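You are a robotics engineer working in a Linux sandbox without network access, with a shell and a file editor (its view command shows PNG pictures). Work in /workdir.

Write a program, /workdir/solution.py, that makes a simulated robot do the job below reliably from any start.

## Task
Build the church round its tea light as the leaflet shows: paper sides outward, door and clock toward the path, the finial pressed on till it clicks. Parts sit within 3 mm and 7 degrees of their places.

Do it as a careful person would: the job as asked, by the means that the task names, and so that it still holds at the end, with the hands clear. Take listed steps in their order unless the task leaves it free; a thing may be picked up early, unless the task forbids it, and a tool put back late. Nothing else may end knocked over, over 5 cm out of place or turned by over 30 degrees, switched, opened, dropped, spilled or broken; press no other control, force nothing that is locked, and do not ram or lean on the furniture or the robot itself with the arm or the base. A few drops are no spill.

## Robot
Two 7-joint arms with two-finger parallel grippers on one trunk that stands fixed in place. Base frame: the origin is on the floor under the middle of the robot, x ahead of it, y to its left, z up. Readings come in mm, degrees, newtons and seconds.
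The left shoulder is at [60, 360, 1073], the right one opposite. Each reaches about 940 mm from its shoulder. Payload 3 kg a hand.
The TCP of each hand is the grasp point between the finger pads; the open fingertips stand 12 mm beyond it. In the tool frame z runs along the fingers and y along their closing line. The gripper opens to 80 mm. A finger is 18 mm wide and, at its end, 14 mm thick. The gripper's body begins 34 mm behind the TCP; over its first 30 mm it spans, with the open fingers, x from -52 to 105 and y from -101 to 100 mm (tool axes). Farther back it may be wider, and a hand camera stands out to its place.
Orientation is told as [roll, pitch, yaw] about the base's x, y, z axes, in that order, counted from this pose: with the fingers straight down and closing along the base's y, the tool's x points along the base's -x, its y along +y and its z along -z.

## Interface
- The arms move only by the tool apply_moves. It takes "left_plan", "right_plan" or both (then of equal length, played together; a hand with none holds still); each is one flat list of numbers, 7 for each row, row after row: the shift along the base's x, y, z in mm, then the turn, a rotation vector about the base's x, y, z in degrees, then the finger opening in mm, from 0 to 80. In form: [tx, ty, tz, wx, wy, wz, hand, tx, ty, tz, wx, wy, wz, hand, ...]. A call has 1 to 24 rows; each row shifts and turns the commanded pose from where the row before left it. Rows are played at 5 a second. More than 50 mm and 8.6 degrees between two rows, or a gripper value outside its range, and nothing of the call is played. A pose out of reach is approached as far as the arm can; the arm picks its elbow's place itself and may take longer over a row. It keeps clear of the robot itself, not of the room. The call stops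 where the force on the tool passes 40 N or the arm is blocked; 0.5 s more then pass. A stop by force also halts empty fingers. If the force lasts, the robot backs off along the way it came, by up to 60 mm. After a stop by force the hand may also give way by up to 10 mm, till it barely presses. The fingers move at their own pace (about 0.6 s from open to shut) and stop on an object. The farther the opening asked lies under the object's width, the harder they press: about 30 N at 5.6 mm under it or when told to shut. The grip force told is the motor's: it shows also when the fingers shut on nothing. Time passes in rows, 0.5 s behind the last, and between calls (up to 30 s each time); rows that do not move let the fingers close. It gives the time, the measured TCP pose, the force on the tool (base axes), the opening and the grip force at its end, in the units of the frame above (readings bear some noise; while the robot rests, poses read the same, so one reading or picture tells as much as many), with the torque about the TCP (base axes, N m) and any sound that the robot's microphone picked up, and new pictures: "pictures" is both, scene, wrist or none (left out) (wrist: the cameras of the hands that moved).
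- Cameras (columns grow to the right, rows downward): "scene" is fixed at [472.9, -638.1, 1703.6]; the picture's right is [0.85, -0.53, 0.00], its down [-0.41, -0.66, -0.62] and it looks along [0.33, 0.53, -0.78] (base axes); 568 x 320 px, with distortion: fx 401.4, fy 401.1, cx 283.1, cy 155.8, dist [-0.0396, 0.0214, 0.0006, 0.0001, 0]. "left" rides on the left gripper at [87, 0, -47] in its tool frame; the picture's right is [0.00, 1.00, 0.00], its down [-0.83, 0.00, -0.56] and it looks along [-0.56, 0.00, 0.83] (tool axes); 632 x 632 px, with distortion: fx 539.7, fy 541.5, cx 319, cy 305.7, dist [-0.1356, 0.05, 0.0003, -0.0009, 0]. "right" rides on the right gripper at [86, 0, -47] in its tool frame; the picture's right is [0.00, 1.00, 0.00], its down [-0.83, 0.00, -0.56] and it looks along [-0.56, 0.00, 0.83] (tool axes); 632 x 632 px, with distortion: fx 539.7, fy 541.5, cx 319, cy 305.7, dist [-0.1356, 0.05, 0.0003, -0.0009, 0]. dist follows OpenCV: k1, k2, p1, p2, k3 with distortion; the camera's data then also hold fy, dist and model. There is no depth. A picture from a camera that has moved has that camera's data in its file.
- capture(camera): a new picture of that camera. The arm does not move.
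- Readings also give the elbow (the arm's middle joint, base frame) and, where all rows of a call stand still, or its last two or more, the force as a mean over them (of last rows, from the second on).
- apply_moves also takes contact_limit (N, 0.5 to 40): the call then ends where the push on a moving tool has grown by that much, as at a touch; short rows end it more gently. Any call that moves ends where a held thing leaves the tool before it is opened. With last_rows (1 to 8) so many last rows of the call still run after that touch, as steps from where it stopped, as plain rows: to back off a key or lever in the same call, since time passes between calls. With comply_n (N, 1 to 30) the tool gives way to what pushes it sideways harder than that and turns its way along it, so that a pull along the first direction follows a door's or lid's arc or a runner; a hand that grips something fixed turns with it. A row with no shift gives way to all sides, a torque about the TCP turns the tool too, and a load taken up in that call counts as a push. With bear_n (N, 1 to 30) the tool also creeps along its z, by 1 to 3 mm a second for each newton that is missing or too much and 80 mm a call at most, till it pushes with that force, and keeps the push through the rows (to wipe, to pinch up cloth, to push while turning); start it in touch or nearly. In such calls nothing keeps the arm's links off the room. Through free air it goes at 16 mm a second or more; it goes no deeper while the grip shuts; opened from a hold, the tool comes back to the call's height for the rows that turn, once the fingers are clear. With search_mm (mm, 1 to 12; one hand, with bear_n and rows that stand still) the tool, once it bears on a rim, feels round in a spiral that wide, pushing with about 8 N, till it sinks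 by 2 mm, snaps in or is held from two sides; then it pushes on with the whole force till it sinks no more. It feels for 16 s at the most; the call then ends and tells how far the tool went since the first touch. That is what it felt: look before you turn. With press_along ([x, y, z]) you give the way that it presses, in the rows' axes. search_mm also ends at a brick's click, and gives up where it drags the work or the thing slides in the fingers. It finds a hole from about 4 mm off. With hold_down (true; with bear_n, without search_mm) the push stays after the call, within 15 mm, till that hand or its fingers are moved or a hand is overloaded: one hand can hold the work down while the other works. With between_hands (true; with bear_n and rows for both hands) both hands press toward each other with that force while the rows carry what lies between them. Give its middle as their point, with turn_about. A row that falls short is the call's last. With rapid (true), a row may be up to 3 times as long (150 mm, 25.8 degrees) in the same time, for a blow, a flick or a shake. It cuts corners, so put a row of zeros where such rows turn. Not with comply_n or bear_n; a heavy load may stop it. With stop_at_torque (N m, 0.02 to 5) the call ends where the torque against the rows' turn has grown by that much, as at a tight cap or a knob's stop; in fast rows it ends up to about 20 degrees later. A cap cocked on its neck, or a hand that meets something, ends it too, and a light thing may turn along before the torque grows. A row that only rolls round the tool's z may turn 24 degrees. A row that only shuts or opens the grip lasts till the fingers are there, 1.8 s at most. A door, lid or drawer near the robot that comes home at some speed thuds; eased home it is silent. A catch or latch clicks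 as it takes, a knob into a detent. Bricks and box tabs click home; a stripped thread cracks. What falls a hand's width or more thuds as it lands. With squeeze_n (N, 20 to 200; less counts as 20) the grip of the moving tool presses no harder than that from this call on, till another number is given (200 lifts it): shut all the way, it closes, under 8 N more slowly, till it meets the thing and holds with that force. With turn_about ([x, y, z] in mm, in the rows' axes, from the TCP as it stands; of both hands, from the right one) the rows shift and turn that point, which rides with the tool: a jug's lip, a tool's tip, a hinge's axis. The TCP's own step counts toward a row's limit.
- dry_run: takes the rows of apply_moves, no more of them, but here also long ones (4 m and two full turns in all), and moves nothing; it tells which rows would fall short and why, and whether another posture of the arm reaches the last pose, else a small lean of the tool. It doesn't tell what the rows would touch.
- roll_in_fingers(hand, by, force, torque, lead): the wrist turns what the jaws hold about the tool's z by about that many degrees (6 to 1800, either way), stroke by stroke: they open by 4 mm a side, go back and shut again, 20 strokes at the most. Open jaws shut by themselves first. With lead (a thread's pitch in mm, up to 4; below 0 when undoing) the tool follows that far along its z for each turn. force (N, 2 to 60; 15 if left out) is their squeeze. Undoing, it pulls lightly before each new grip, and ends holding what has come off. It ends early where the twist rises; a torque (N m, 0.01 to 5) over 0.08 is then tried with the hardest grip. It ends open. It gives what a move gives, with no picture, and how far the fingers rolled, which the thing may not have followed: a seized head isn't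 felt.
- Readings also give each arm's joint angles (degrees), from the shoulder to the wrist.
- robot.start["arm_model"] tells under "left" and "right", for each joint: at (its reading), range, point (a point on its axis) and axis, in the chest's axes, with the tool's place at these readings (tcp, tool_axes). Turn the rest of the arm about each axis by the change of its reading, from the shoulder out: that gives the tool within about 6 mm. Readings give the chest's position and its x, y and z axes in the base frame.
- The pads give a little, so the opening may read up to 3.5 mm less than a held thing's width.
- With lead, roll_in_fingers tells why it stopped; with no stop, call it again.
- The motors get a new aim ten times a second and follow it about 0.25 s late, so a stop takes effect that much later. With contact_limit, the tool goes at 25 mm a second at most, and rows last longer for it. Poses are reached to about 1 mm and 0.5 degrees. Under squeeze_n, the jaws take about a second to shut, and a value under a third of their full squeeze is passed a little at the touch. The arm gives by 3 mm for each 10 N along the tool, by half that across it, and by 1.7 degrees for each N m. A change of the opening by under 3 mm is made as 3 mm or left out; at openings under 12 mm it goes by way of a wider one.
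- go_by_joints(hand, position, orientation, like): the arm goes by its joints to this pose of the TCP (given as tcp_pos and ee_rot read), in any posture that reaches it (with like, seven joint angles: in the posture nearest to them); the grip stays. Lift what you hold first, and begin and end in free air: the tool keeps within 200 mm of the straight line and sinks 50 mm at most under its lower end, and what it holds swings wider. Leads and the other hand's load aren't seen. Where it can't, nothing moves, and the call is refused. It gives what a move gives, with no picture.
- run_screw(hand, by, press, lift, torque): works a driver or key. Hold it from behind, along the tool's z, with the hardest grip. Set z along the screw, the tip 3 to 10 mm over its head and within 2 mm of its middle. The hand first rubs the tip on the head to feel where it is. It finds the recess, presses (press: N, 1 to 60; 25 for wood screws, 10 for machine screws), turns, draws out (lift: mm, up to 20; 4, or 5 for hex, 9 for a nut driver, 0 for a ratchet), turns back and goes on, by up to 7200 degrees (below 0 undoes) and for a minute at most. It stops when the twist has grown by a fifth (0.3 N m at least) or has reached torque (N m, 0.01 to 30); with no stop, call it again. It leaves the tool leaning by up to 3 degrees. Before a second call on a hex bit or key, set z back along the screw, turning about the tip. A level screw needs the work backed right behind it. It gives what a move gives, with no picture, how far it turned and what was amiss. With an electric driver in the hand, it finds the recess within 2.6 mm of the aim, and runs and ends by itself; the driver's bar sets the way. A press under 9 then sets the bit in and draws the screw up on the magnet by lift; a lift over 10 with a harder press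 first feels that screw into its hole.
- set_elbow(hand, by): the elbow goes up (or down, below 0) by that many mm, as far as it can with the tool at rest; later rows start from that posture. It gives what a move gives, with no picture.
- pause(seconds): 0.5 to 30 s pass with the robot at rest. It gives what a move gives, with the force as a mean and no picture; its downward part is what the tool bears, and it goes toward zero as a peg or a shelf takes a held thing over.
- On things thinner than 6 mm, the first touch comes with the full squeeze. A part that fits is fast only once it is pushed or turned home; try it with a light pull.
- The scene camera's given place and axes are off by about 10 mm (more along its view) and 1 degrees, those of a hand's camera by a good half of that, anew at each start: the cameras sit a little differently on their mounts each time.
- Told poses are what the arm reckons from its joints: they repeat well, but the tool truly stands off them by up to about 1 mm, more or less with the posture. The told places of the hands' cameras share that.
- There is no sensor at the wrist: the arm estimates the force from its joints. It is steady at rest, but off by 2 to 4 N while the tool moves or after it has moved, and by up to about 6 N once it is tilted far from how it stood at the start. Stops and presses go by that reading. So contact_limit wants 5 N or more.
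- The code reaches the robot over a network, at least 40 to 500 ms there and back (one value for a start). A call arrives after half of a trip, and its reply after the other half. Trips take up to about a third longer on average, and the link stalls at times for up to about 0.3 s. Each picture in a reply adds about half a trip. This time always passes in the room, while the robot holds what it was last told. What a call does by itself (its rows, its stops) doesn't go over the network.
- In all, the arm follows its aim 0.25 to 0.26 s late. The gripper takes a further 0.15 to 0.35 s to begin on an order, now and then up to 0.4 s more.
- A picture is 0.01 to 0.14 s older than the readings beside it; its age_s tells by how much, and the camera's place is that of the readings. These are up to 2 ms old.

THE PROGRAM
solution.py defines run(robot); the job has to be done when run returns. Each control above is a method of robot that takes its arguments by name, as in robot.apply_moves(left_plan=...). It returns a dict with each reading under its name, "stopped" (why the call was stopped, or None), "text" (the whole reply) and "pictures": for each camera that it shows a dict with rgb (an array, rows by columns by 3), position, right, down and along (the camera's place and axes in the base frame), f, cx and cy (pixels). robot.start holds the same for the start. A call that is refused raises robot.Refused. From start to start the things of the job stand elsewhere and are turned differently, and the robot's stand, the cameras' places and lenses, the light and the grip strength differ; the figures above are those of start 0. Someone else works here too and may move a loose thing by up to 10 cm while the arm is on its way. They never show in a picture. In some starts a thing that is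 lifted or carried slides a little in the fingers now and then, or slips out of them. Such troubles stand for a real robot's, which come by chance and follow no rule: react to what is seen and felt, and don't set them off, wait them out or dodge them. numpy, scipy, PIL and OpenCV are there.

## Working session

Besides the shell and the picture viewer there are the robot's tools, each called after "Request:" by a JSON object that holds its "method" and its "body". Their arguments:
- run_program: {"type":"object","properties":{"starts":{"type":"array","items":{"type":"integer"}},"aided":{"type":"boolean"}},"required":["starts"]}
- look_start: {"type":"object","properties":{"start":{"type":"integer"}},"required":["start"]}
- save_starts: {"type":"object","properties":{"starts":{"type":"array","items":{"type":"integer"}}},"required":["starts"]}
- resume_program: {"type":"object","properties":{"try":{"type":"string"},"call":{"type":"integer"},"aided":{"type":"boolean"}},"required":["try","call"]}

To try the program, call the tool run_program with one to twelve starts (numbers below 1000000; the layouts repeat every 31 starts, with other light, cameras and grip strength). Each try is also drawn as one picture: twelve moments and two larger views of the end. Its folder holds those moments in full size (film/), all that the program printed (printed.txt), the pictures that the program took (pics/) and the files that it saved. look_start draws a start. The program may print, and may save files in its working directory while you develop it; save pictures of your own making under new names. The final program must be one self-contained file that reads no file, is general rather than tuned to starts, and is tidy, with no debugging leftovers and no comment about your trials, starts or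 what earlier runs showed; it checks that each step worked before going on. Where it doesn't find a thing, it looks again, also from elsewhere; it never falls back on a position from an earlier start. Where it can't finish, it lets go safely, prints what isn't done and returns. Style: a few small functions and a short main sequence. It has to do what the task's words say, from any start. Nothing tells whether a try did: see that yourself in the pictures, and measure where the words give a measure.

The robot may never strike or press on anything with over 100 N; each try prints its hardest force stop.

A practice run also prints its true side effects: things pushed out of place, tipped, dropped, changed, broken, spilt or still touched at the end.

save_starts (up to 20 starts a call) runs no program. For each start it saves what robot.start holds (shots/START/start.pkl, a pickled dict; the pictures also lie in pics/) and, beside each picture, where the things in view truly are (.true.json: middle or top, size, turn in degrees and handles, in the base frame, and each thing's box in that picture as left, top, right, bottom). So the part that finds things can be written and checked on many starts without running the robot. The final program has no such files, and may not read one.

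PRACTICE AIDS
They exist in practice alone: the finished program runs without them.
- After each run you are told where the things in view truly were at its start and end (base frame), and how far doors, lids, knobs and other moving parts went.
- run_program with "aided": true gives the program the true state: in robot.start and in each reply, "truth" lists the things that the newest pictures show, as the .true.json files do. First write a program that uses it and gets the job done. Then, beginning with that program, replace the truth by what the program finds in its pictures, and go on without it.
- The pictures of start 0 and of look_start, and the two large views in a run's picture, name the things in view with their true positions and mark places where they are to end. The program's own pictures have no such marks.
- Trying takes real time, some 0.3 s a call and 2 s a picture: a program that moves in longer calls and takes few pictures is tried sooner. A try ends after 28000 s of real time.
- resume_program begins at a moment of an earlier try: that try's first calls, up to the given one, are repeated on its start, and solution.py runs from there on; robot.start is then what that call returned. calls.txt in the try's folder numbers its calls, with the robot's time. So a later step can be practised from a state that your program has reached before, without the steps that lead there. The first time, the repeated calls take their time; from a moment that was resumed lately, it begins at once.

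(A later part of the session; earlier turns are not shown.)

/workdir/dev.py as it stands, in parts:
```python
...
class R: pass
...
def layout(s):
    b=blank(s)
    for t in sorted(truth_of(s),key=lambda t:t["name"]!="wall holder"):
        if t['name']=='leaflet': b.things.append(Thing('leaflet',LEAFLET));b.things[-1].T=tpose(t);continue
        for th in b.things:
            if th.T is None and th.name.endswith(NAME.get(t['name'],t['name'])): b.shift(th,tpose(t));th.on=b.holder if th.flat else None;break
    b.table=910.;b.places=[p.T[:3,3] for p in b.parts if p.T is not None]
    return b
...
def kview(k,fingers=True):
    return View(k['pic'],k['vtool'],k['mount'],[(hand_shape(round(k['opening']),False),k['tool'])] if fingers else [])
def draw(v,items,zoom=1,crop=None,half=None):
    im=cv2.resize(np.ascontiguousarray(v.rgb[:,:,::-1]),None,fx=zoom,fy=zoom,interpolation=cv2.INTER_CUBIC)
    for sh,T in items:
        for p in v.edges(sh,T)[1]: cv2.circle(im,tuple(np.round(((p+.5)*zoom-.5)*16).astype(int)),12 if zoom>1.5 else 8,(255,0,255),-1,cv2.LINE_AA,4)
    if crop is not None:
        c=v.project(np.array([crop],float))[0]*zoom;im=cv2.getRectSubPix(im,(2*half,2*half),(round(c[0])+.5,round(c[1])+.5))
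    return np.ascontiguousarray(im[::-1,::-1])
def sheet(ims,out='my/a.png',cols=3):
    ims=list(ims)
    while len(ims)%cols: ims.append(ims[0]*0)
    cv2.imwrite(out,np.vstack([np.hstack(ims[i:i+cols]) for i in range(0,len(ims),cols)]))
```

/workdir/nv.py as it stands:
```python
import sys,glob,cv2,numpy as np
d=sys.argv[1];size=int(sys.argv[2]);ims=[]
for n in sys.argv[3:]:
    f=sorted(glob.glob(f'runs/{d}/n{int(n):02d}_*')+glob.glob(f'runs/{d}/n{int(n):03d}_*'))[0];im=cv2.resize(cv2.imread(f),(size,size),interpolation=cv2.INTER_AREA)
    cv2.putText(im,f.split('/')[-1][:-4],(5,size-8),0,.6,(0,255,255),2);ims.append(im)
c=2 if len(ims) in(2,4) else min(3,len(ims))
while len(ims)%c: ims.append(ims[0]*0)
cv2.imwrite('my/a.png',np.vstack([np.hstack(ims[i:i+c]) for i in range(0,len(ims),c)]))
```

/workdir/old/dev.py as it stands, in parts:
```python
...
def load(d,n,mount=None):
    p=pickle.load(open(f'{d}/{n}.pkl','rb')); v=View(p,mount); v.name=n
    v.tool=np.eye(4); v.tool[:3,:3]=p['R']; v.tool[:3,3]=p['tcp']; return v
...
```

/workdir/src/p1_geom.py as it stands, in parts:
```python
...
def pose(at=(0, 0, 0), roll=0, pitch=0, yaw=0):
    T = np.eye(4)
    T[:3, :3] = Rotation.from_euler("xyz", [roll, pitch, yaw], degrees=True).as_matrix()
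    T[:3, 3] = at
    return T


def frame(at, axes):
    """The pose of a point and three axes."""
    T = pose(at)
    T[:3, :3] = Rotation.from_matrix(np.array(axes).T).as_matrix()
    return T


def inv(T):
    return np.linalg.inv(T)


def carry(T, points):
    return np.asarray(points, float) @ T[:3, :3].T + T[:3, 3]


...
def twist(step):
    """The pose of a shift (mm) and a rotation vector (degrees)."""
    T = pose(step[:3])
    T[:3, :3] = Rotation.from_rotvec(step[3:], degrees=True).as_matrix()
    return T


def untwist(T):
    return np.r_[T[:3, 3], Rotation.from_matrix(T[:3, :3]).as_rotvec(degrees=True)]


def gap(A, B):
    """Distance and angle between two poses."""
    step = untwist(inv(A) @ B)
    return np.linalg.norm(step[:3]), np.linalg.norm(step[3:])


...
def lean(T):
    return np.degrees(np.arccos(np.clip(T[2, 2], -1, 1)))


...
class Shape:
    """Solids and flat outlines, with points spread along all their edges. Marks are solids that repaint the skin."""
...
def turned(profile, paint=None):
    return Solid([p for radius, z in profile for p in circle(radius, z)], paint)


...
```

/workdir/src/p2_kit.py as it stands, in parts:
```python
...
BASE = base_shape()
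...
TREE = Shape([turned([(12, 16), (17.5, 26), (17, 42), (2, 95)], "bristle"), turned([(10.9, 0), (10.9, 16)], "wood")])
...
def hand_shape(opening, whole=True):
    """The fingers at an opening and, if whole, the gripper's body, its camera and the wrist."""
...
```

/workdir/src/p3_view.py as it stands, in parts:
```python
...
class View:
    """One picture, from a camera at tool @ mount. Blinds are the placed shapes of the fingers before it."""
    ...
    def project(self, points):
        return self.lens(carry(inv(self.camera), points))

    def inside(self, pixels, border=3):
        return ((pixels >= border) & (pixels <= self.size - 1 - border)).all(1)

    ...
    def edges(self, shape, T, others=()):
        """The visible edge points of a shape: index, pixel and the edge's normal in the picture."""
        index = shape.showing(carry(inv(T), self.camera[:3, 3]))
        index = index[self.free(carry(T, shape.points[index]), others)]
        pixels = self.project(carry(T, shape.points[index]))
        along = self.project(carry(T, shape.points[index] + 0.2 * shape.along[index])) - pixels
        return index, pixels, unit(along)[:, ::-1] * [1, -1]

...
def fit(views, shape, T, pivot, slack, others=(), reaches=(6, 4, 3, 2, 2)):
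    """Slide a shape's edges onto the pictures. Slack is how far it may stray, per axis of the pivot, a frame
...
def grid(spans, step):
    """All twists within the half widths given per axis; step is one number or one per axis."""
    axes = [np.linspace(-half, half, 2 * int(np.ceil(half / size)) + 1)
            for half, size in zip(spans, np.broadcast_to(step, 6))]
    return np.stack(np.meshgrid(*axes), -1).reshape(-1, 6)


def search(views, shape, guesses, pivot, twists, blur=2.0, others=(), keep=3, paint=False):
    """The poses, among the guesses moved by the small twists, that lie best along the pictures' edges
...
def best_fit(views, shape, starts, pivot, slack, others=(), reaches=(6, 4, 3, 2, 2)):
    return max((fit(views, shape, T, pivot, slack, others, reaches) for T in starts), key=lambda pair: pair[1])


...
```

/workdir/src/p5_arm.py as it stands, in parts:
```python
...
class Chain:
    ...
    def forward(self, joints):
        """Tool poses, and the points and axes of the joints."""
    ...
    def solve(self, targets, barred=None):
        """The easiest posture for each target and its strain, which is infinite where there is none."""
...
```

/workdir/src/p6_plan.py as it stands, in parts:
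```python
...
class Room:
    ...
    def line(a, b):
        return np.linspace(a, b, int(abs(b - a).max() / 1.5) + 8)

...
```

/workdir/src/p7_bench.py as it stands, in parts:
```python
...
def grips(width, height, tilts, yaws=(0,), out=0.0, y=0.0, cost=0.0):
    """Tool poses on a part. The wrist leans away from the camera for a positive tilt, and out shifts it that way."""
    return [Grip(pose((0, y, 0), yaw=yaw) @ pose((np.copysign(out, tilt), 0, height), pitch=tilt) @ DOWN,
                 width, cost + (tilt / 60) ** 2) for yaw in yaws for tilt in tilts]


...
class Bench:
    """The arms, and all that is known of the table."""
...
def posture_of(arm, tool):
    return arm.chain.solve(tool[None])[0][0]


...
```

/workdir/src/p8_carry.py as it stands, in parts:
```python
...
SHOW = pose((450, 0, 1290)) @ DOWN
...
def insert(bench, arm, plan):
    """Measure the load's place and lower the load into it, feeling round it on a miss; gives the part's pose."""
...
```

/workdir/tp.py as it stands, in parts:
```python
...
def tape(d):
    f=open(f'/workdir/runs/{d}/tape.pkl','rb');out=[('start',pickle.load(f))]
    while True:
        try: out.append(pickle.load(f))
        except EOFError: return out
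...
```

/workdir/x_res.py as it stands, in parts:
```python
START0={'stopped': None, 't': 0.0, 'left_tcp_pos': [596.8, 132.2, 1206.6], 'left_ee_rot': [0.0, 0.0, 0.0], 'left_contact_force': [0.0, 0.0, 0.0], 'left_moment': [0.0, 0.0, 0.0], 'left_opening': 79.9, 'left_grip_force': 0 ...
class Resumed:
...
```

Request:
{"method": "run_program", "body": {"starts": [261,257], "aided": true}}

```text
start 261: the program ran to its end; ended at 861 s after 300 calls; force stops 0; side effects: none; picture: runs/047_start261/film.png
truly, at the start (base frame, mm): church base middle [652.0, -32.0, 951.0], turned -90.0 degrees; battery tea light middle [561.0, -220.0, 928.0], turned -128.0 degrees; window wall middle [632.0, 207.0, 949.0], turned -104.0 degrees; window wall middle [673.0, 197.0, 949.0], turned -104.0 degrees; red door gable middle [714.0, 187.0, 975.0], turned -104.0 degrees; blue window gable middle [755.0, 177.0, 975.0], turned -104.0 degrees; church roof middle [738.0, -245.0, 955.0], turned -67.0 degrees; clock block middle [850.0, -368.0, 929.0], turned -137.0 degrees; belfry middle [608.0, -326.0, 934.0], turned 135.0 degrees; spire middle [678.0, -399.0, 941.0], turned -55.0 degrees; snowy tree middle [658.0, 355.0, 957.0], turned 162.0 degrees; snowy tree middle [848.0, 230.0, 957.0], turned 119.0 degrees; finial middle [760.0, -417.0, 919.0], turned 30.0 degrees; wall holder middle [694.0, 192.0, 919.0], turned -104.0 degrees; house ornament middle [552.0, 354.0, 919.0], turned -40.0 degrees; glitter tin middle [620.0, 422.0, 919.0], turned -45.0 degrees
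truly, at the end (base frame, mm): church base middle [652.0, -32.0, 951.0], turned -90.0 degrees; window wall middle [657.0, 223.0, 953.0], turned -103.0 degrees; window wall middle [677.0, 196.0, 949.0], turned -104.0 degrees; red door gable middle [714.0, 187.0, 975.0], turned -104.0 degrees; blue window gable middle [755.0, 177.0, 975.0], turned -104.0 degrees; church roof middle [738.0, -245.0, 955.0], turned -67.0 degrees; clock block middle [850.0, -368.0, 929.0], turned -137.0 degrees; belfry middle [608.0, -326.0, 934.0], turned 135.0 degrees; spire middle [678.0, -399.0, 941.0], turned -55.0 degrees; snowy tree middle [658.0, 355.0, 957.0], turned 162.0 degrees; snowy tree middle [848.0, 230.0, 957.0], turned 119.0 degrees; finial middle [760.0, -417.0, 919.0], turned 30.0 degrees; red mailer right inner wall middle [533.0, 474.0, 911.0], turned to 0.0 degrees (shut 90.0, open 0.0)
truly, parts that move: red mailer right inner wall turns from 90 (shut) to 0 (open) degrees: 0 at the start, 0 to 0 on the way, 0 at the end; red mailer front wall turns from 90 (shut) to 0 (open) degrees: 0 at the start, 0 to 0 on the way, 0 at the end; red mailer right front ear turns from 90 (shut) to 0 (open) degrees: -0 at the start, -0 to -0 on the way, -0 at the end; red mailer right wall top turns from 90 (shut) to 0 (open) degrees: 0 at the start, 0 to 0 on the way, 0 at the end; red mailer right outer wall turns from 90 (shut) to 0 (open) degrees: -0 at the start, -0 to -0 on the way, -0 at the end

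start 257: the program ran to its end; ended at 1125 s after 612 calls; force stops 0; side effects: none; picture: runs/047_start257/film.png
truly, at the start (base frame, mm): church base middle [711.0, -87.0, 951.0], turned -90.0 degrees; battery tea light middle [673.0, -432.0, 928.0], turned -32.0 degrees; window wall middle [633.0, 210.0, 949.0], turned -114.0 degrees; window wall middle [671.0, 193.0, 949.0], turned -114.0 degrees; red door gable middle [709.0, 176.0, 975.0], turned -114.0 degrees; blue window gable middle [748.0, 159.0, 975.0], turned -114.0 degrees; church roof middle [839.0, -320.0, 955.0], turned -48.0 degrees; clock block middle [909.0, -440.0, 929.0], turned -26.0 degrees; belfry middle [647.0, -284.0, 934.0], turned 14.0 degrees; spire middle [698.0, -360.0, 941.0], turned 5.0 degrees; snowy tree middle [854.0, 195.0, 957.0], turned -40.0 degrees; snowy tree middle [820.0, 298.0, 957.0], turned 29.0 degrees; finial middle [592.0, -307.0, 919.0], turned 137.0 degrees; wall holder middle [690.0, 184.0, 919.0], turned -114.0 degrees; house ornament middle [587.0, 318.0, 919.0], turned -40.0 degrees; glitter tin middle [655.0, 387.0, 919.0], turned -45.0 degrees
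truly, at the end (base frame, mm): church base middle [711.0, -87.0, 951.0], turned -90.0 degrees; window wall middle [712.0, -135.0, 963.0], turned 0.0 degrees; window wall middle [711.0, -39.0, 963.0], turned -180.0 degrees; red door gable middle [659.0, -87.0, 989.0], turned -90.0 degrees; church roof middle [711.0, -87.0, 1040.0], turned -89.0 degrees; clock block middle [686.0, -87.0, 1097.0], turned -90.0 degrees; belfry middle [686.0, -87.0, 1132.0], turned -180.0 degrees; spire middle [686.0, -87.0, 1179.0], turned -179.0 degrees; snowy tree middle [681.0, 11.0, 970.0], turned -120.0 degrees; snowy tree middle [681.0, -185.0, 970.0], turned 71.0 degrees; finial middle [686.0, -87.0, 1218.0], turned -45.0 degrees
truly, parts that move: red mailer right inner wall turns from 90 (shut) to 0 (open) degrees: 0 at the start, 0 to 0 on the way, 0 at the end; red mailer right front ear turns from 90 (shut) to 0 (open) degrees: -0 at the start, -0 to -0 on the way, -0 at the end; red mailer front wall turns from 90 (shut) to 0 (open) degrees: 0 at the start, 0 to 0 on the way, 0 at the end; red mailer left front ear turns from 90 (shut) to 0 (open) degrees: -0 at the start, -0 to -0 on the way, -0 at the end; red mailer right outer wall turns from 90 (shut) to 0 (open) degrees: -0 at the start, -0 to -0 on the way, -0 at the end
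```

```bash
cd /workdir; python3 sm.py 047; grep -n "HEARD\|MOVED" runs/047_start261/log.txt | head; ls runs/047_start261 | grep -c jpg; ls runs/047_start261 | grep closer; ls runs/*/kept.pkl | wc -l
```

```text
047_start257:
  belfry@322r0|M belfry [718 -283 934] t0@330|!330 the belfry is not where it was|r.9|c47:.88 t0 [718 -282 909] >358r0
  finial@429r75|SLID [-1.3 1.9 -3.2] t7 0|!447 it has slid in the fingers|SLID [-1. 1.9 -3.2] t7 0|replan finial 449 4.4 None snap
  first tree@475l35 via >511r35 cpu95
047_start261:
  first wall@91l30|!102 slip|r.58|c25:.74 t26 [708 189 922]|r.03|r.37|r.44|r.39|r.44|r.44|r.34|r.74|c34:.78 t0 [681 195 916]|r.48|r.42|r.26|CRASH park|File "solution.py", line 1182, in swing_over|File "solution.py", line 867, in swing|File "solution.py", line 2014, in call|if time.process_time()>LIMIT[0]: raise RuntimeError('cpu limit')|RuntimeError: cpu limit cpu526
38
n025_closer_first_window_wall.jpg
n034_closer_first_window_wall.jpg
81
```

```bash
cd /workdir && python3 nv.py 047_start261 630 24 25 33 34; grep -n "^10[0-3] " runs/047_start261/moves.txt | cut -c1-220; grep truth runs/047_start261/moves.txt | tail -3 | grep -o "('window wall[^)]*)"
```

```text
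117:100 apply left 188.5 [639.5, 234.0, 976.7] [0.0, 30.0, 76.5] [2.9, 16.8, 1.9, 111.9, 33.7, 61.1, 62.0] 16.3 [0.3, 0.8, -1.3]  
118:101 apply left 189.7 [639.5, 234.0, 976.7] [0.0, 30.0, 76.5] [2.9, 16.8, 1.9, 111.9, 33.7, 61.1, 62.0] 5.5 [0.4, 0.7, -1.2]  
119:102 apply left 191.8 [638.7, 234.0, 1041.6] [0.0, 30.0, 76.5] [2.8, 12.1, 1.4, 108.8, 31.8, 68.0, 66.2] 0.0 [0.6, 1.5, -1.6]  stopped in row 7 (left hand): the held thing left the tool; the commanded pose is now the 
120:103 apply left 193.0 [638.7, 233.9, 1041.9] [0.0, 30.0, 76.5] [2.8, 12.1, 1.4, 108.7, 31.8, 68.0, 66.2] 10.0 [0.5, 1.6, -1.4]  
('window wall', [657.0, 223.0, 953.0], -103.0, 45)
('window wall', [677.0, 196.0, 949.0], -104.0, 8)
('window wall', [657.0, 223.0, 953.0], -103.0, 45)
('window wall', [677.0, 196.0, 949.0], -104.0, 8)
('window wall', [657.0, 223.0, 953.0], -103.0, 45)
('window wall', [677.0, 196.0, 949.0], -104.0, 8)
```

View /workdir/my/a.png

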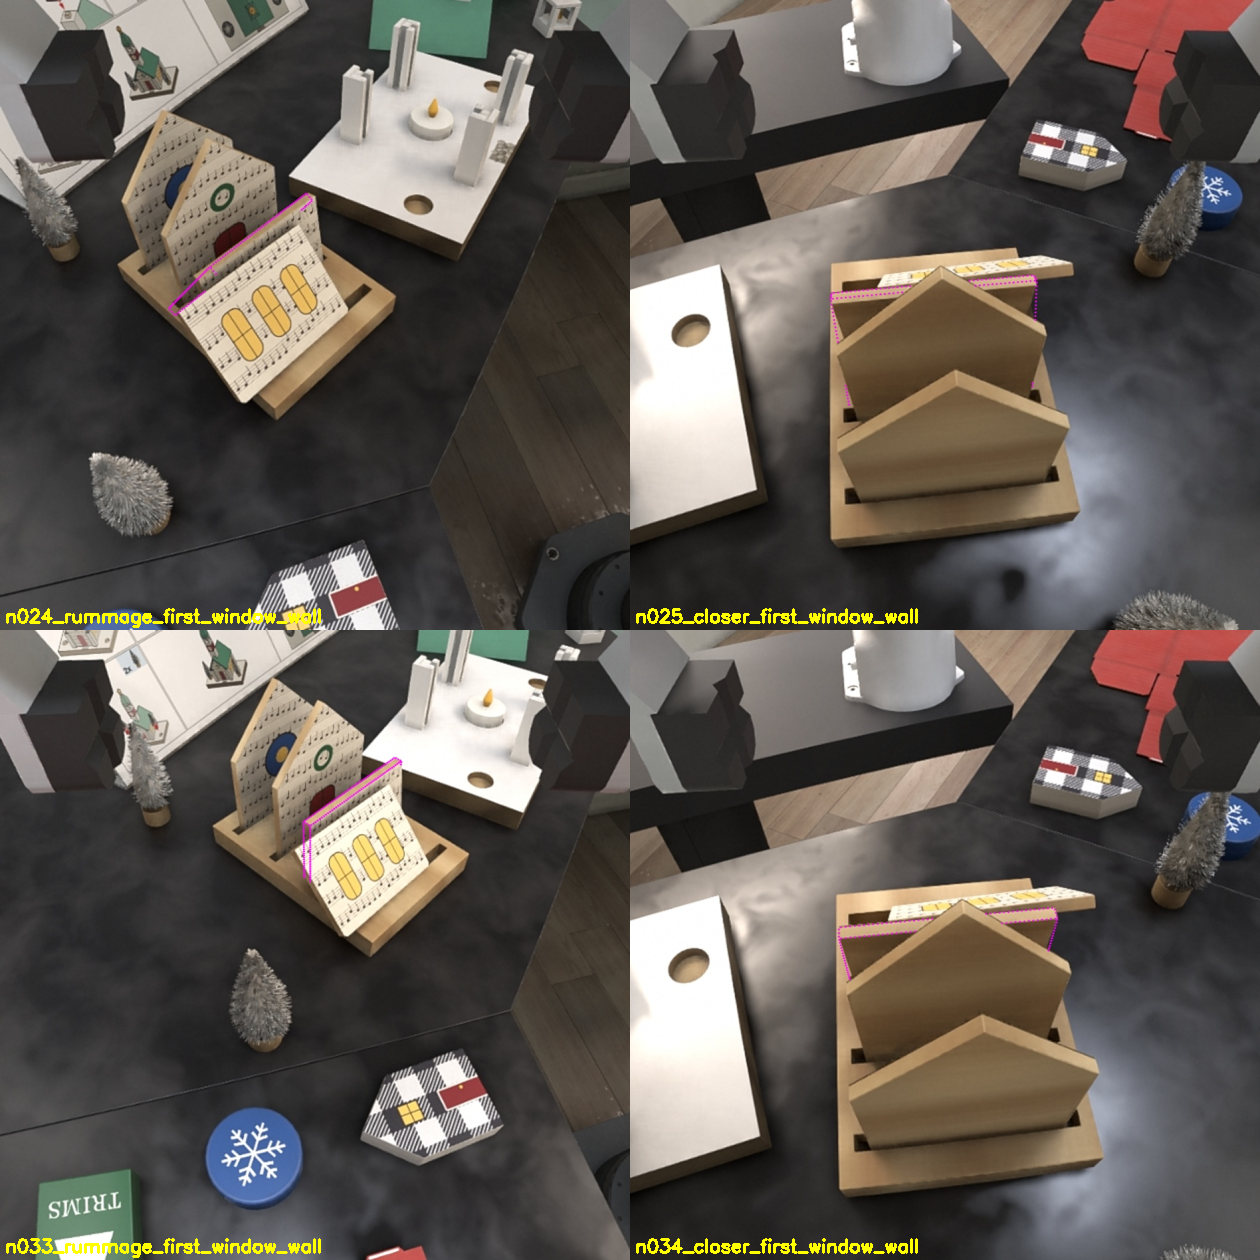

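```bash
cd /workdir && cat > t21.py <<'EOF'
from dev import *
print(cv2.__version__,hasattr(cv2,'createLineSegmentDetector'))
b=layout(12);r=pickle.load(open('shots/12/start.pkl','rb'));print(r['arm_model']['left']['range'])
for wide in (0,1):
  for arm in b.arms:
    if wide:
        low,high=np.array(r['arm_model'][arm.name]['range'],float).T;arm.chain.low,arm.chain.high=low+5,high-5
    for x in (520,590):
      row=[]
      for y in (-350,-250,-150,0,120,200,280):
        tools=np.array([pose((x,y,913),yaw=yaw)@pose(pitch=90)@pose(yaw=roll) for yaw in (-30,-15,0,15,30) for roll in (90,-90)])
        q,s=arm.chain.solve(tools);i=s.argmin();row.append(f'{y}:{(s<np.inf).sum()}/{s[i]:.1f}'+(f'@{(-30,-15,0,15,30)[i//2]}' if s[i]<9e9 else ''))
        if y==200 and s[i]<9e9: qq=q[i]
      print(wide,arm.name,x,*row)
print(qq)
k=pickle.load(open('runs/047_start261/kept.pkl','rb'));print(len(k))
EOF
python3 t21.py; python3 - <<'EOF'
import sys;sys.path.insert(0,'/workdir')
import os;os.chdir('/workdir')
from dev import *
# top-down mosaic of the counter from one run's pictures
def mosaic(d,ns):
    ticks=np.arange(0,600);X,Y=np.meshgrid(1000-ticks*1.0,600-np.arange(0,1200)*1.0,indexing='ij');P=np.c_[X.ravel(),Y.ravel(),np.full(X.size,910)]
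    acc=[]
    for f in sorted(glob.glob(f'runs/{d}/pics/*t.png'))[2:14]:
        j=json.load(open(f[:-4]+'.json'));j['rgb']=cv2.imread(f);v=View(j,frame(j['position'],[j[k] for k in('right','down','along')]),np.eye(4),[])
        px=v.project(P).astype(np.float32).reshape(*X.shape,2);im=cv2.remap(v.rgb,px,None,cv2.INTER_LINEAR).astype(np.float32);im[~(v.inside(px.reshape(-1,2)).reshape(X.shape)&(px[...,1]<470))]=np.nan;acc.append(im)
    im=np.nan_to_num(np.nanmedian(acc,0)).astype(np.uint8)
    for x in range(500,1000,100): cv2.putText(im,str(x),(0,1000-x),0,.4,(0,255,255));cv2.line(im,(30,1000-x),(50,1000-x),(0,255,255))
    for y in range(-500,600,100): cv2.putText(im,str(y),(600-y,595),0,.4,(0,255,255));cv2.line(im,(600-y,570),(600-y,590),(0,255,255))
    return im
import warnings;warnings.simplefilter('ignore')
cv2.imwrite('my/a.png',np.vstack([mosaic('045_start260',0),mosaic('045_start257',0)]))
EOF
```

```text
4.12.0 True
[[-164.0, 164.0], [-99.0, 99.0], [-164.0, 164.0], [6.0, 174.0], [-164.0, 164.0], [-33.0, 179.0], [-209.0, 119.0]]
0 right 520 -350:0/inf -250:2/3.0@-30 -150:4/1.4@-30 0:6/1.0@-30 120:6/0.8@-30 200:8/0.8@-30 280:6/0.9@-15
0 right 590 -350:0/inf -250:2/3.4@-30 -150:4/1.9@-30 0:6/1.1@-30 120:6/0.9@-30 200:8/0.8@-30 280:6/1.3@-15
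0 left 520 -350:6/1.2@0 -250:8/1.0@30 -150:8/0.8@30 0:6/1.0@30 120:4/1.2@30 200:4/2.0@30 280:2/4.0@30
0 left 590 -350:4/2.1@-15 -250:6/1.0@15 -150:8/0.9@30 0:6/1.1@30 120:4/1.7@30 200:2/2.4@30 280:2/4.3@30
1 right 520 -350:9/2.4@-30 -250:9/1.6@-30 -150:9/1.3@-30 0:10/1.0@-30 120:10/0.8@-30 200:10/0.8@-30 280:8/0.9@-15
1 right 590 -350:9/2.2@-30 -250:9/1.7@-30 -150:9/1.4@-30 0:9/1.1@-30 120:10/0.9@-30 200:10/0.8@-30 280:8/1.0@-15
1 left 520 -350:6/1.1@0 -250:10/0.7@30 -150:10/0.8@30 0:10/1.0@30 120:9/1.2@30 200:9/1.4@30 280:9/1.8@30
1 left 590 -350:6/1.4@0 -250:8/1.0@15 -150:10/0.9@30 0:9/1.1@30 120:9/1.3@30 200:9/1.6@30 280:9/1.9@30
[  41.23   24.     -5.8   135.84 -112.03   79.81 -107.81]
4
```

View /workdir/my/a.png

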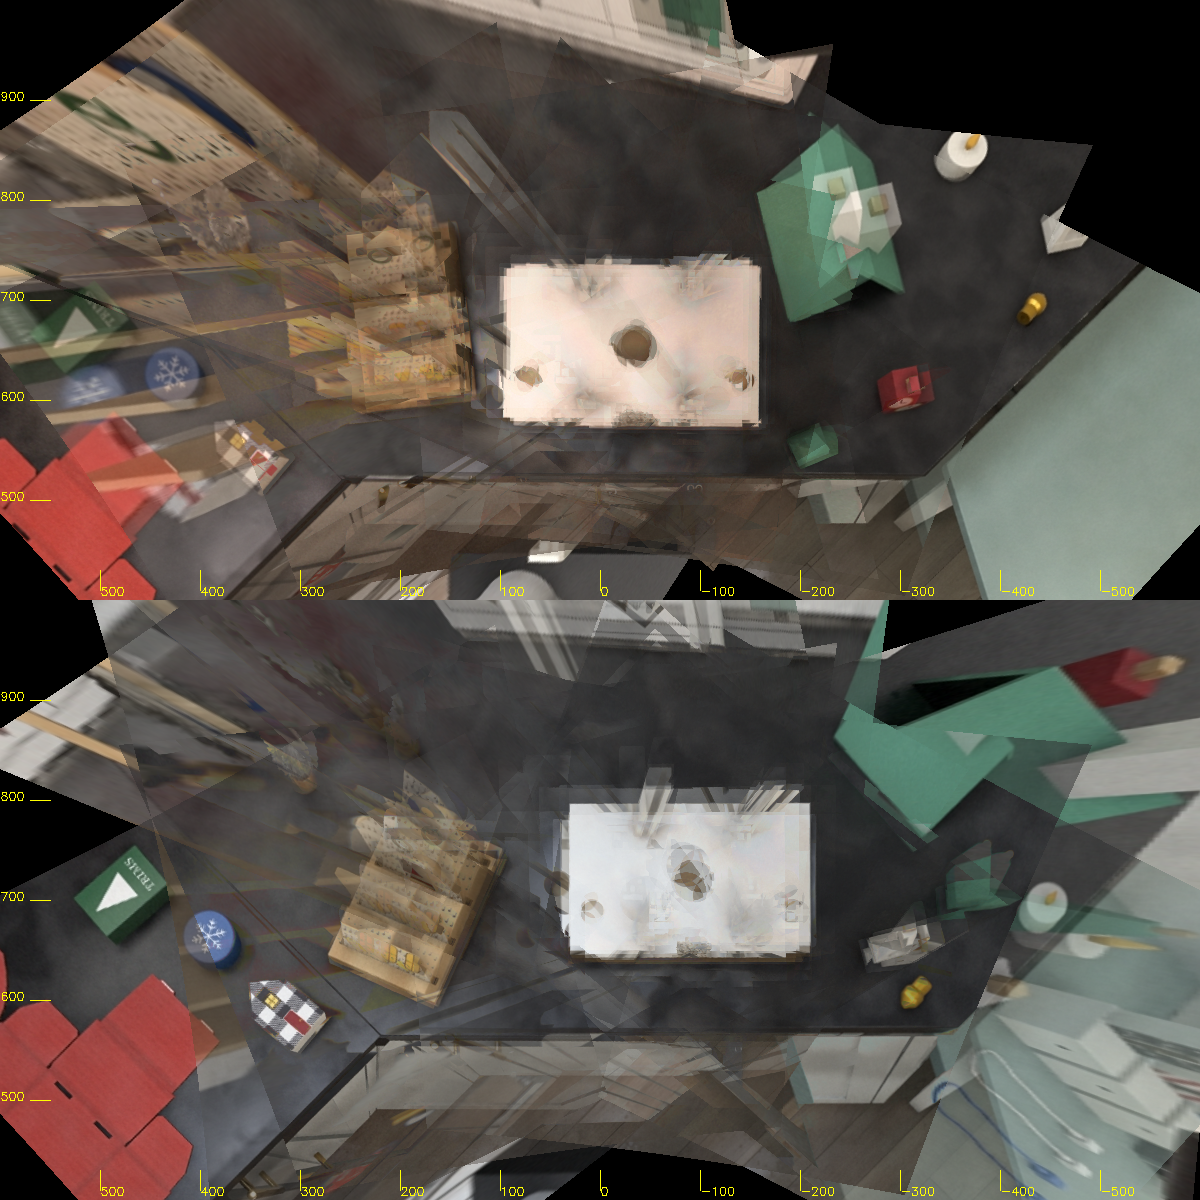

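```bash
cd /workdir && cat > t22.py <<'EOF'
from dev import *
K=[]
for f in sorted(glob.glob('runs/0[34]*/kept.pkl')):
    if f.split('/')[1][:3] not in('033','034','035','036','037','038','039','041','042','043','047'): continue
    try: ks=pickle.load(open(f,'rb'))
    except Exception: continue
    K+=[dict(k,run=f.split('/')[1]) for k in ks if 'tree' in k['name'] and k['when'] in('hover','placed','shown')]
print(len(K),collections.Counter(k['when'] for k in K))
pickle.dump(K[-160:],open('/tmp/trees.pkl','wb'))
H=[k for k in K if k['when']=='hover']
print(collections.Counter(round(float(np.degrees(np.arcsin(-(inv(k['hold']))[2,0])))/5)*5 for k in H))
ims=[]
for k in H[-12:]:
    v=kview(k);T=k['tool']@k['hold'];ims.append(draw(v,[(TREE,T)],1.5,carry(T,(0,0,15)),160))
sheet(ims,cols=4)
EOF
python3 t22.py
```

```text
211 Counter({'hover': 107, 'placed': 95, 'shown': 9})
Counter({-35: 68, 35: 30, -50: 6, 40: 2, -60: 1})
```

View /workdir/my/a.png

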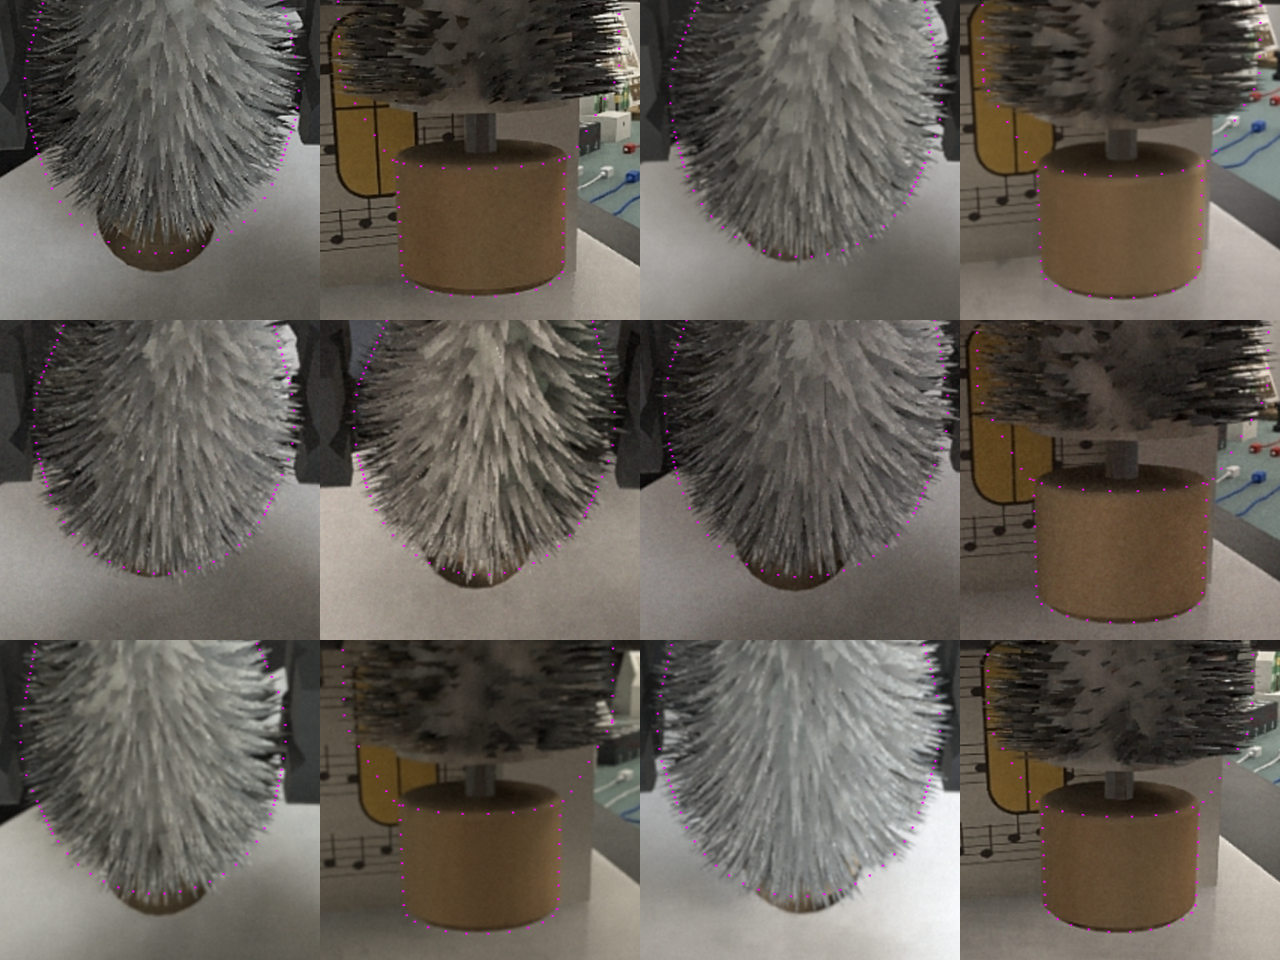

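```bash
cd /workdir && cat > t23.py <<'EOF'
from dev import *
st=pickle.load(open('runs/047_start261/tape.pkl','rb'));r=R();r.start=st;b=Bench(r);nom={a.name:a.mount.copy() for a in b.arms}
cal={k['arm']:k['mount'] for k in pickle.load(open('runs/047_start261/kept.pkl','rb'))}
def pic(n,opening):
    f=glob.glob(f'runs/045_start261/pics/{n:03d}_*.png')[0];j=json.load(open(f[:-4]+'.json'));j['rgb']=cv2.imread(f)[...,::-1];h=f.split('_')[-1][:-4]
    tool=frame(j['position'],[j[k] for k in('right','down','along')])@inv(nom[h])
    return View(j,tool,cal[h],[(hand_shape(opening,False),tool)])
if __name__=='__main__':
    g=grips(36,48,(35,),out=3)[0];ims=[]
    for n in (592,608,625,647):
        v=pic(n,35);T=v.tool@inv(g.pose);print(n,T[:3,3],lean(T));ims.append(draw(v,[(TREE,T),(BASE,pose((652,-32,910),yaw=-90))],1.5,carry(T,(0,0,15)),210))
    v=pic(640,80);tool=b.arms[1].chain.forward(posture_of(b.arms[1],SHOW)[None])[0][0];T=tool@inv(g.pose);ims.append(draw(v,[(TREE,T),(hand_shape(35,False),tool)],2,carry(T,(0,0,45)),210))
    v=pic(663,44);T=pose((622,66,923));ims.append(draw(v,[(TREE,T)],2,carry(T,(0,0,45)),210))
    sheet(ims)
EOF
python3 t23.py
```

```text
592 [610.74  26.86 973.67] 69.99319833255818
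608 [611.1   27.02 970.79] 69.63762070648272
625 [610.29  24.82 970.82] 69.56748585717578
647 [610.49  25.99 978.15] 71.07890735599318Traceback (most recent call last):
  File "/workdir/t23.py", line 12, in <module>
    v=pic(640,80);tool=b.arms[1].chain.forward(posture_of(b.arms[1],SHOW)[None])[0][0];T=tool@inv(g.pose);ims.append(draw(v,[(TREE,T),(hand_shape(35,False),tool)],2,carry(T,(0,0,45)),210))
  File "/workdir/t23.py", line 7, in pic
    return View(j,tool,cal[h],[(hand_shape(opening,False),tool)])
                       ~~~^^^
KeyError: 'right'
```

View /workdir/my/a.png

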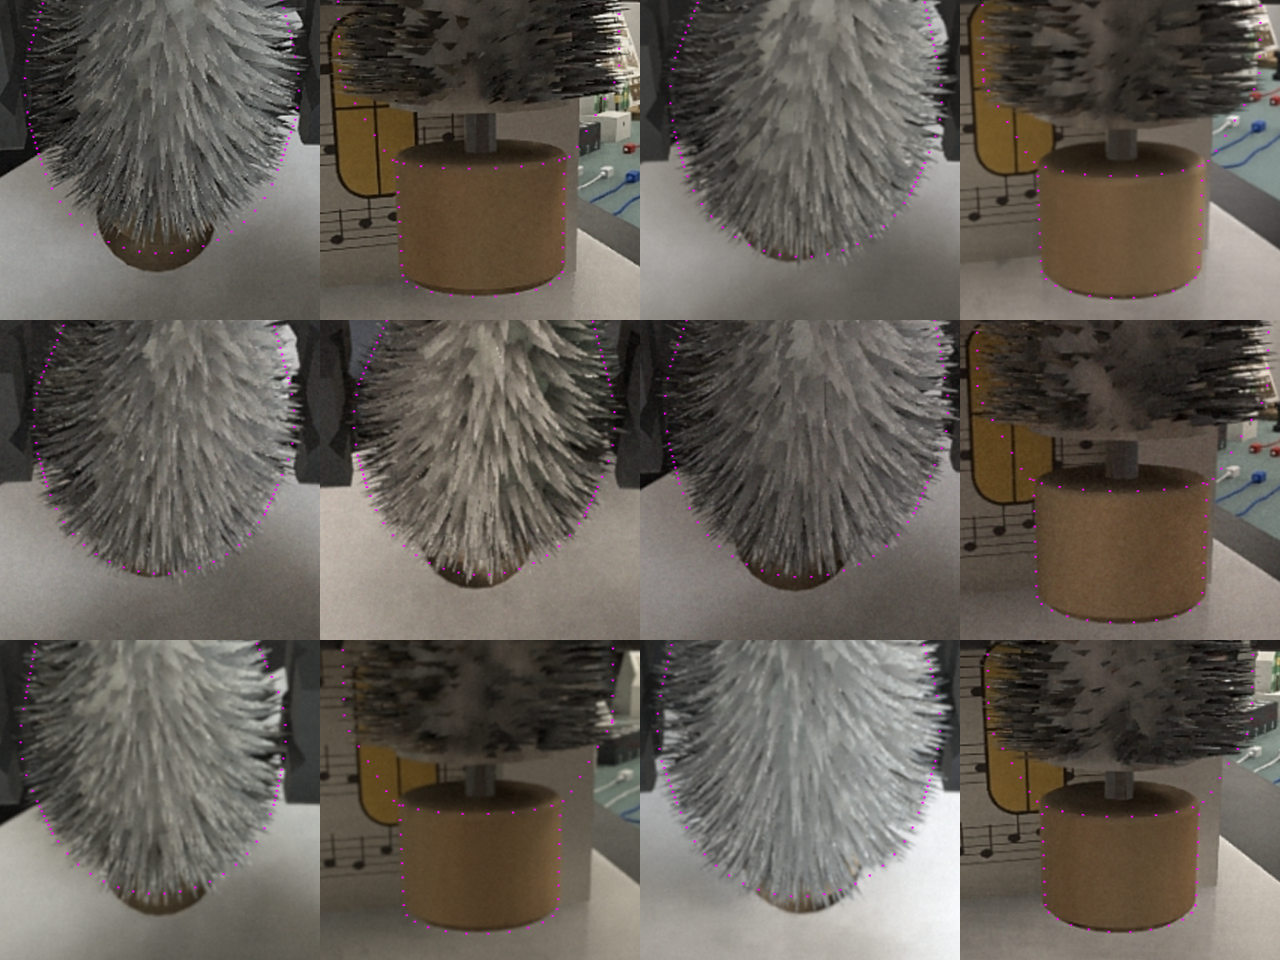

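```bash
cd /workdir && cat >> dev.py <<'EOF'
def mounts_of(d):
    import re
    r=R();r.start=pickle.load(open(f'/workdir/runs/{d}/tape.pkl','rb'));b=Bench(r);nom={a.name:a.mount.copy() for a in b.arms};cal=dict(nom)
    xs=[np.array(re.search(r'\[(.*?)\]',l).group(1).split(),float)[:6] for l in open(f'/workdir/runs/{d}/log.txt') if l.split()[:1]==['mount']]
    for x,h in zip(xs,('left','left','right','right')): cal[h]=cal[h]@twist(x)
    return b,nom,cal
EOF
sed -i 's/^st=.*/b,nom,cal=mounts_of("047_start261")/; /^cal={k/d; s/(35,),out=3/(-35,),out=3/' t23.py; grep mount runs/047_start261/log.txt; python3 t23.py
```

```text
   mount [ 3.3  2.6 -2.3 -0.2 -0.   0.   5.3  1.9 -7.8 -0.4] 0.29 
   mount [-0.  -0.2  0.1 -0.  -0.  -0.   0.   0.  -0.1  0. ] 0.25 
   mount [-4.2 -0.9  7.5  0.1 -0.3  0.4  0.8 -0.4  0.2 -0.1] 0.21 
   mount [ 0.1 -0.  -0.1 -0.  -0.   0.   0.  -0.   0.1 -0. ] 0.19 
592 [621.39  66.54 944.91] 0.04075587290000842
608 [621.27  67.01 942.28] 0.48539728046719244
625 [620.96  64.71 942.36] 0.43252115164420274
647 [621.02  65.13 948.62] 1.0795161011234322
```

View /workdir/my/a.png

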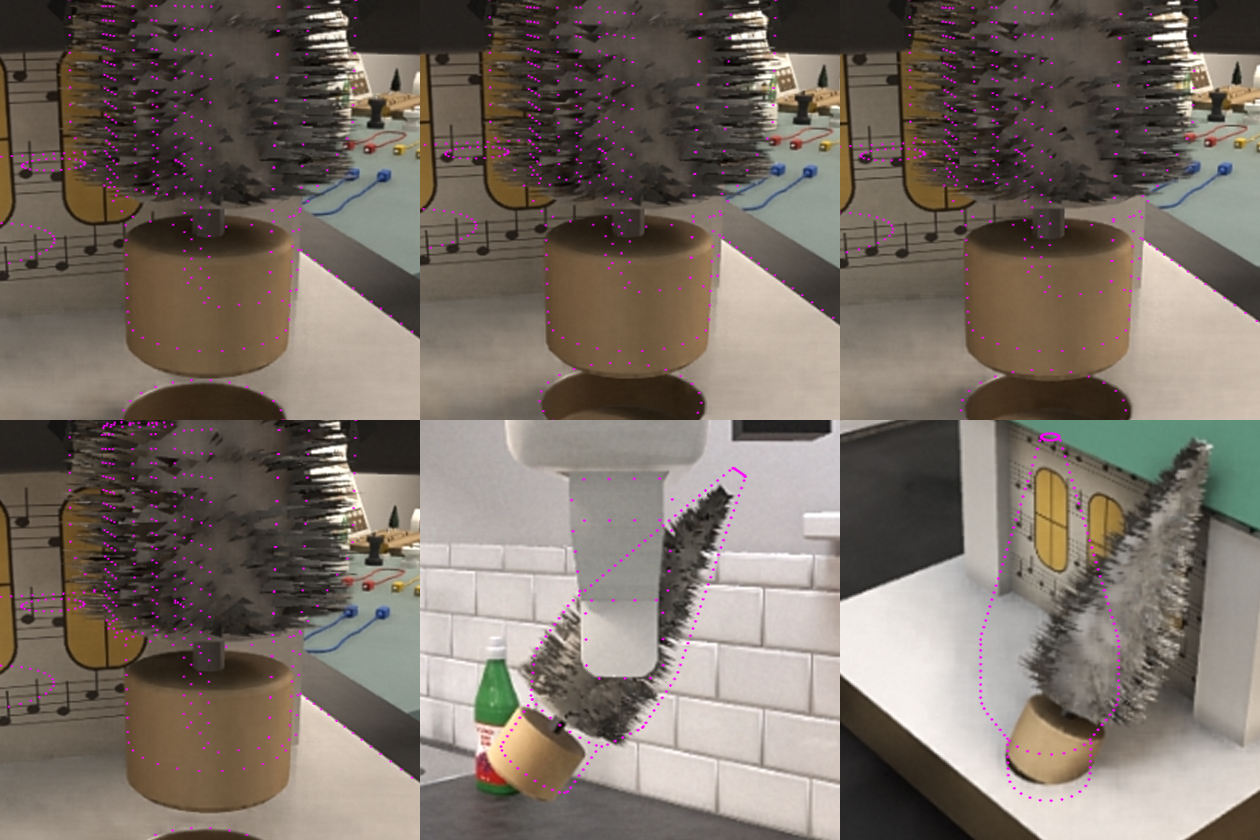

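```bash
cd /workdir && cat > t24.py <<'EOF'
from dev import *
import t23
FOOT=Shape([turned([(10.9,0.4),(10.9,15.7)],"wood")],step=1)
CROWN=Shape([turned([(15,22),(17.5,28),(17,42),(2,95)],"bristle")])
K=pickle.load(open('/tmp/trees.pkl','rb'))
def hold_fit(v,tool,hold,opening,span):
    others=[(hand_shape(round(opening),False),tool),(CROWN,tool@hold)];T=tool@hold;pivot=inv(hold).copy();pivot[:3,3]=FOOT.middle
    n=len(v.edges(FOOT,T,others)[0])
    starts=search([v],FOOT,[T],pivot,grid((span,0,span,0,10,0),(1,1,1,1,5,1)),2,others,4,True)
    T,share=best_fit([v],FOOT,starts+[T],pivot,(3,.5,3,.2,3,.2),others)
    return T,share,n
def err(k,T):
    c=[t for t in k['truth'] or [] if t['name']=='snowy tree'];m=carry(T,(0,0,47.5))
    if not c: return None
    t=min(c,key=lambda t:np.linalg.norm(t['centre']-m));return np.r_[t['centre']-m,t['tilt']-lean(T)]
rows=[]
for k in K:
    if k['when']!='hover': continue
    v=kview(k);T,share,n=hold_fit(v,k['tool'],k['hold'],k['opening'],7);T0=k['tool']@k['hold']
    if n>60: rows.append([share,n,*(T[:3,3]-T0[:3,3]),lean(T)]);e=err(k,T)
    else: continue
    if share<.7 or gap(T,T0)[0]>1.5: print(k['run'],n,round(share,2),(T-T0)[:3,3],round(lean(T),1),e,err(k,T0))
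rows=np.array(rows);print(len(rows),np.percentile(rows,[5,50,95],axis=0))
g=grips(36,48,(-35,),out=3)[0]
for n in (592,647):
    v=t23.pic(n,35);T,s,c=hold_fit(v,v.tool,inv(g.pose),35,7);print(n,s,c,(T-v.tool@inv(g.pose))[:3,3],lean(T))
v=t23.pic(640,80);arm=t23.b.arms[1];tool=arm.chain.forward(posture_of(arm,SHOW)[None])[0][0];T,s,c=hold_fit(v,tool,inv(g.pose),35,12);print(s,c,untwist(g.pose@inv(tool)@T))
def planted(v,T0,others):
    others=others+[(CROWN,T0)];n=len(v.edges(FOOT,T0,others)[0]);T,share=fit([v],FOOT,T0,pose(FOOT.middle),(3,3,3,6,6,.01),others)
    return n,share,lean(T),np.linalg.norm(carry(T,FOOT.middle)-carry(T0,FOOT.middle))
rows=[]
for k in K:
    if k['when']!='placed': continue
    th=dict(k['things']);T0=th[k['name']]
    if gap(T0,th['base']@pose((98*(1 if 'first' in k['name'] else -1),-30,13)))[0]>5: continue
    rows.append(planted(kview(k),T0,[(BASE,th['base'])]))
rows=np.array(rows);print(len(rows),np.sort(rows[:,0]));print(np.percentile(rows[rows[:,0]>30],[0,10,50,90,100],axis=0))
B=pose((652,-32,910),yaw=-90)
print(planted(t23.pic(663,44),pose((622,66,923)),[(BASE,B)]),planted(t23.pic(672,80),pose((622,-130,923)),[(BASE,B)]))
EOF
python3 t24.py
```

```text
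039_start230 98 0.66 [0.61 2.61 1.37] 4.4 [-1.9  -4.95 -1.67 -4.37] [-0.38  0.99 -0.44 -0.26]
041_start240 98 0.7 [-0.51 -1.3   0.93] 0.6 [ 0.77  1.78  0.13 -0.57] [ 0.19  0.11  1.05 -0.13]
042_start1 98 0.72 [-0.62 -1.72 -0.8 ] 1.2 [ 0.51  1.98  0.17 -0.17] [-0.31 -0.67 -0.64  0.84]
042_start21 98 0.64 [ 0.44 -0.98  1.04] 0.4 [ 0.35  0.04 -0.13  0.59] [ 0.61 -0.48  0.91  0.78]
042_start3 90 0.79 [0.39 1.67 0.43] 0.5 [-0.44 -3.   -1.25 -0.54] [ 0.15 -0.66 -0.83 -0.31]
042_start5 98 0.82 [ 0.58  1.61 -0.05] 1.7 [ 0.18 -1.3  -0.64 -0.71] [ 0.41 -0.98 -0.71  0.87]
042_start9 98 0.74 [0.7  1.65 0.02] 0.9 [-0.66 -1.48 -0.5  -0.93] [-0.2  -0.63 -0.49 -0.27]
043_start242 98 0.71 [0.66 1.97 0.66] 0.9 [-0.19  0.08 -1.58 -0.9 ] [ 0.26  1.19 -0.93 -0.26]
043_start244 98 0.71 [-0.27 -1.53 -1.02] 0.8 [ 1.03  2.06  0.61 -0.76] [ 0.62 -0.09 -0.41 -0.  ]
043_start247 98 0.82 [0.88 2.97 0.91] 0.9 [-0.32 -0.49 -0.35 -0.87] [ 0.44  1.94  0.56 -0.26]
043_start250 98 0.76 [-0.49 -1.96 -0.78] 1.4 [ 0.38  1.8   0.12 -0.43] [-0.3  -0.9  -0.67  0.5 ]
21 [[ 0.66 98.   -0.51 -1.72 -0.8   0.22]
 [ 0.76 98.    0.39  1.2   0.16  0.9 ]
 [ 0.82 98.    0.7   2.61  1.04  2.93]]
592 0.7653061224489796 98 [ 0.63  1.57 -2.92] 0.8404842912928504
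647 0.7653061224489796 98 [ 0.87  2.86 -4.99] 3.820194174073301
0.99 100 [-2.16 -0.04 -4.64 -0.01  2.3  -0.  ]
59 [ 0.  0.  0.  0.  0.  0.  0.  0.  0.  0.  0.  0.  0.  0.  0.  0.  0.  0.  0.  0.  0.  0.  0.  0.  0.  0.  0.  0.  0.  0.  0.  0.  0.  0.  0.  0.  0.  0.  0. 34. 34. 36. 36. 36.
 36. 36. 36. 37. 37. 38. 38. 38. 39. 39. 39. 39. 39. 39. 40.]
[[34.    0.76  0.42  0.79]
 [35.8   0.81  0.42  1.62]
 [37.5   0.85  1.44  2.53]
 [39.    0.9   2.45  3.15]
 [40.    0.92  2.88  3.44]]
(36, 0.3333333333333333, np.float64(0.29336534433739786), np.float64(0.3317806442304774)) (36, 0.9166666666666666, np.float64(0.692832346662989), np.float64(0.6471416310044589))
```

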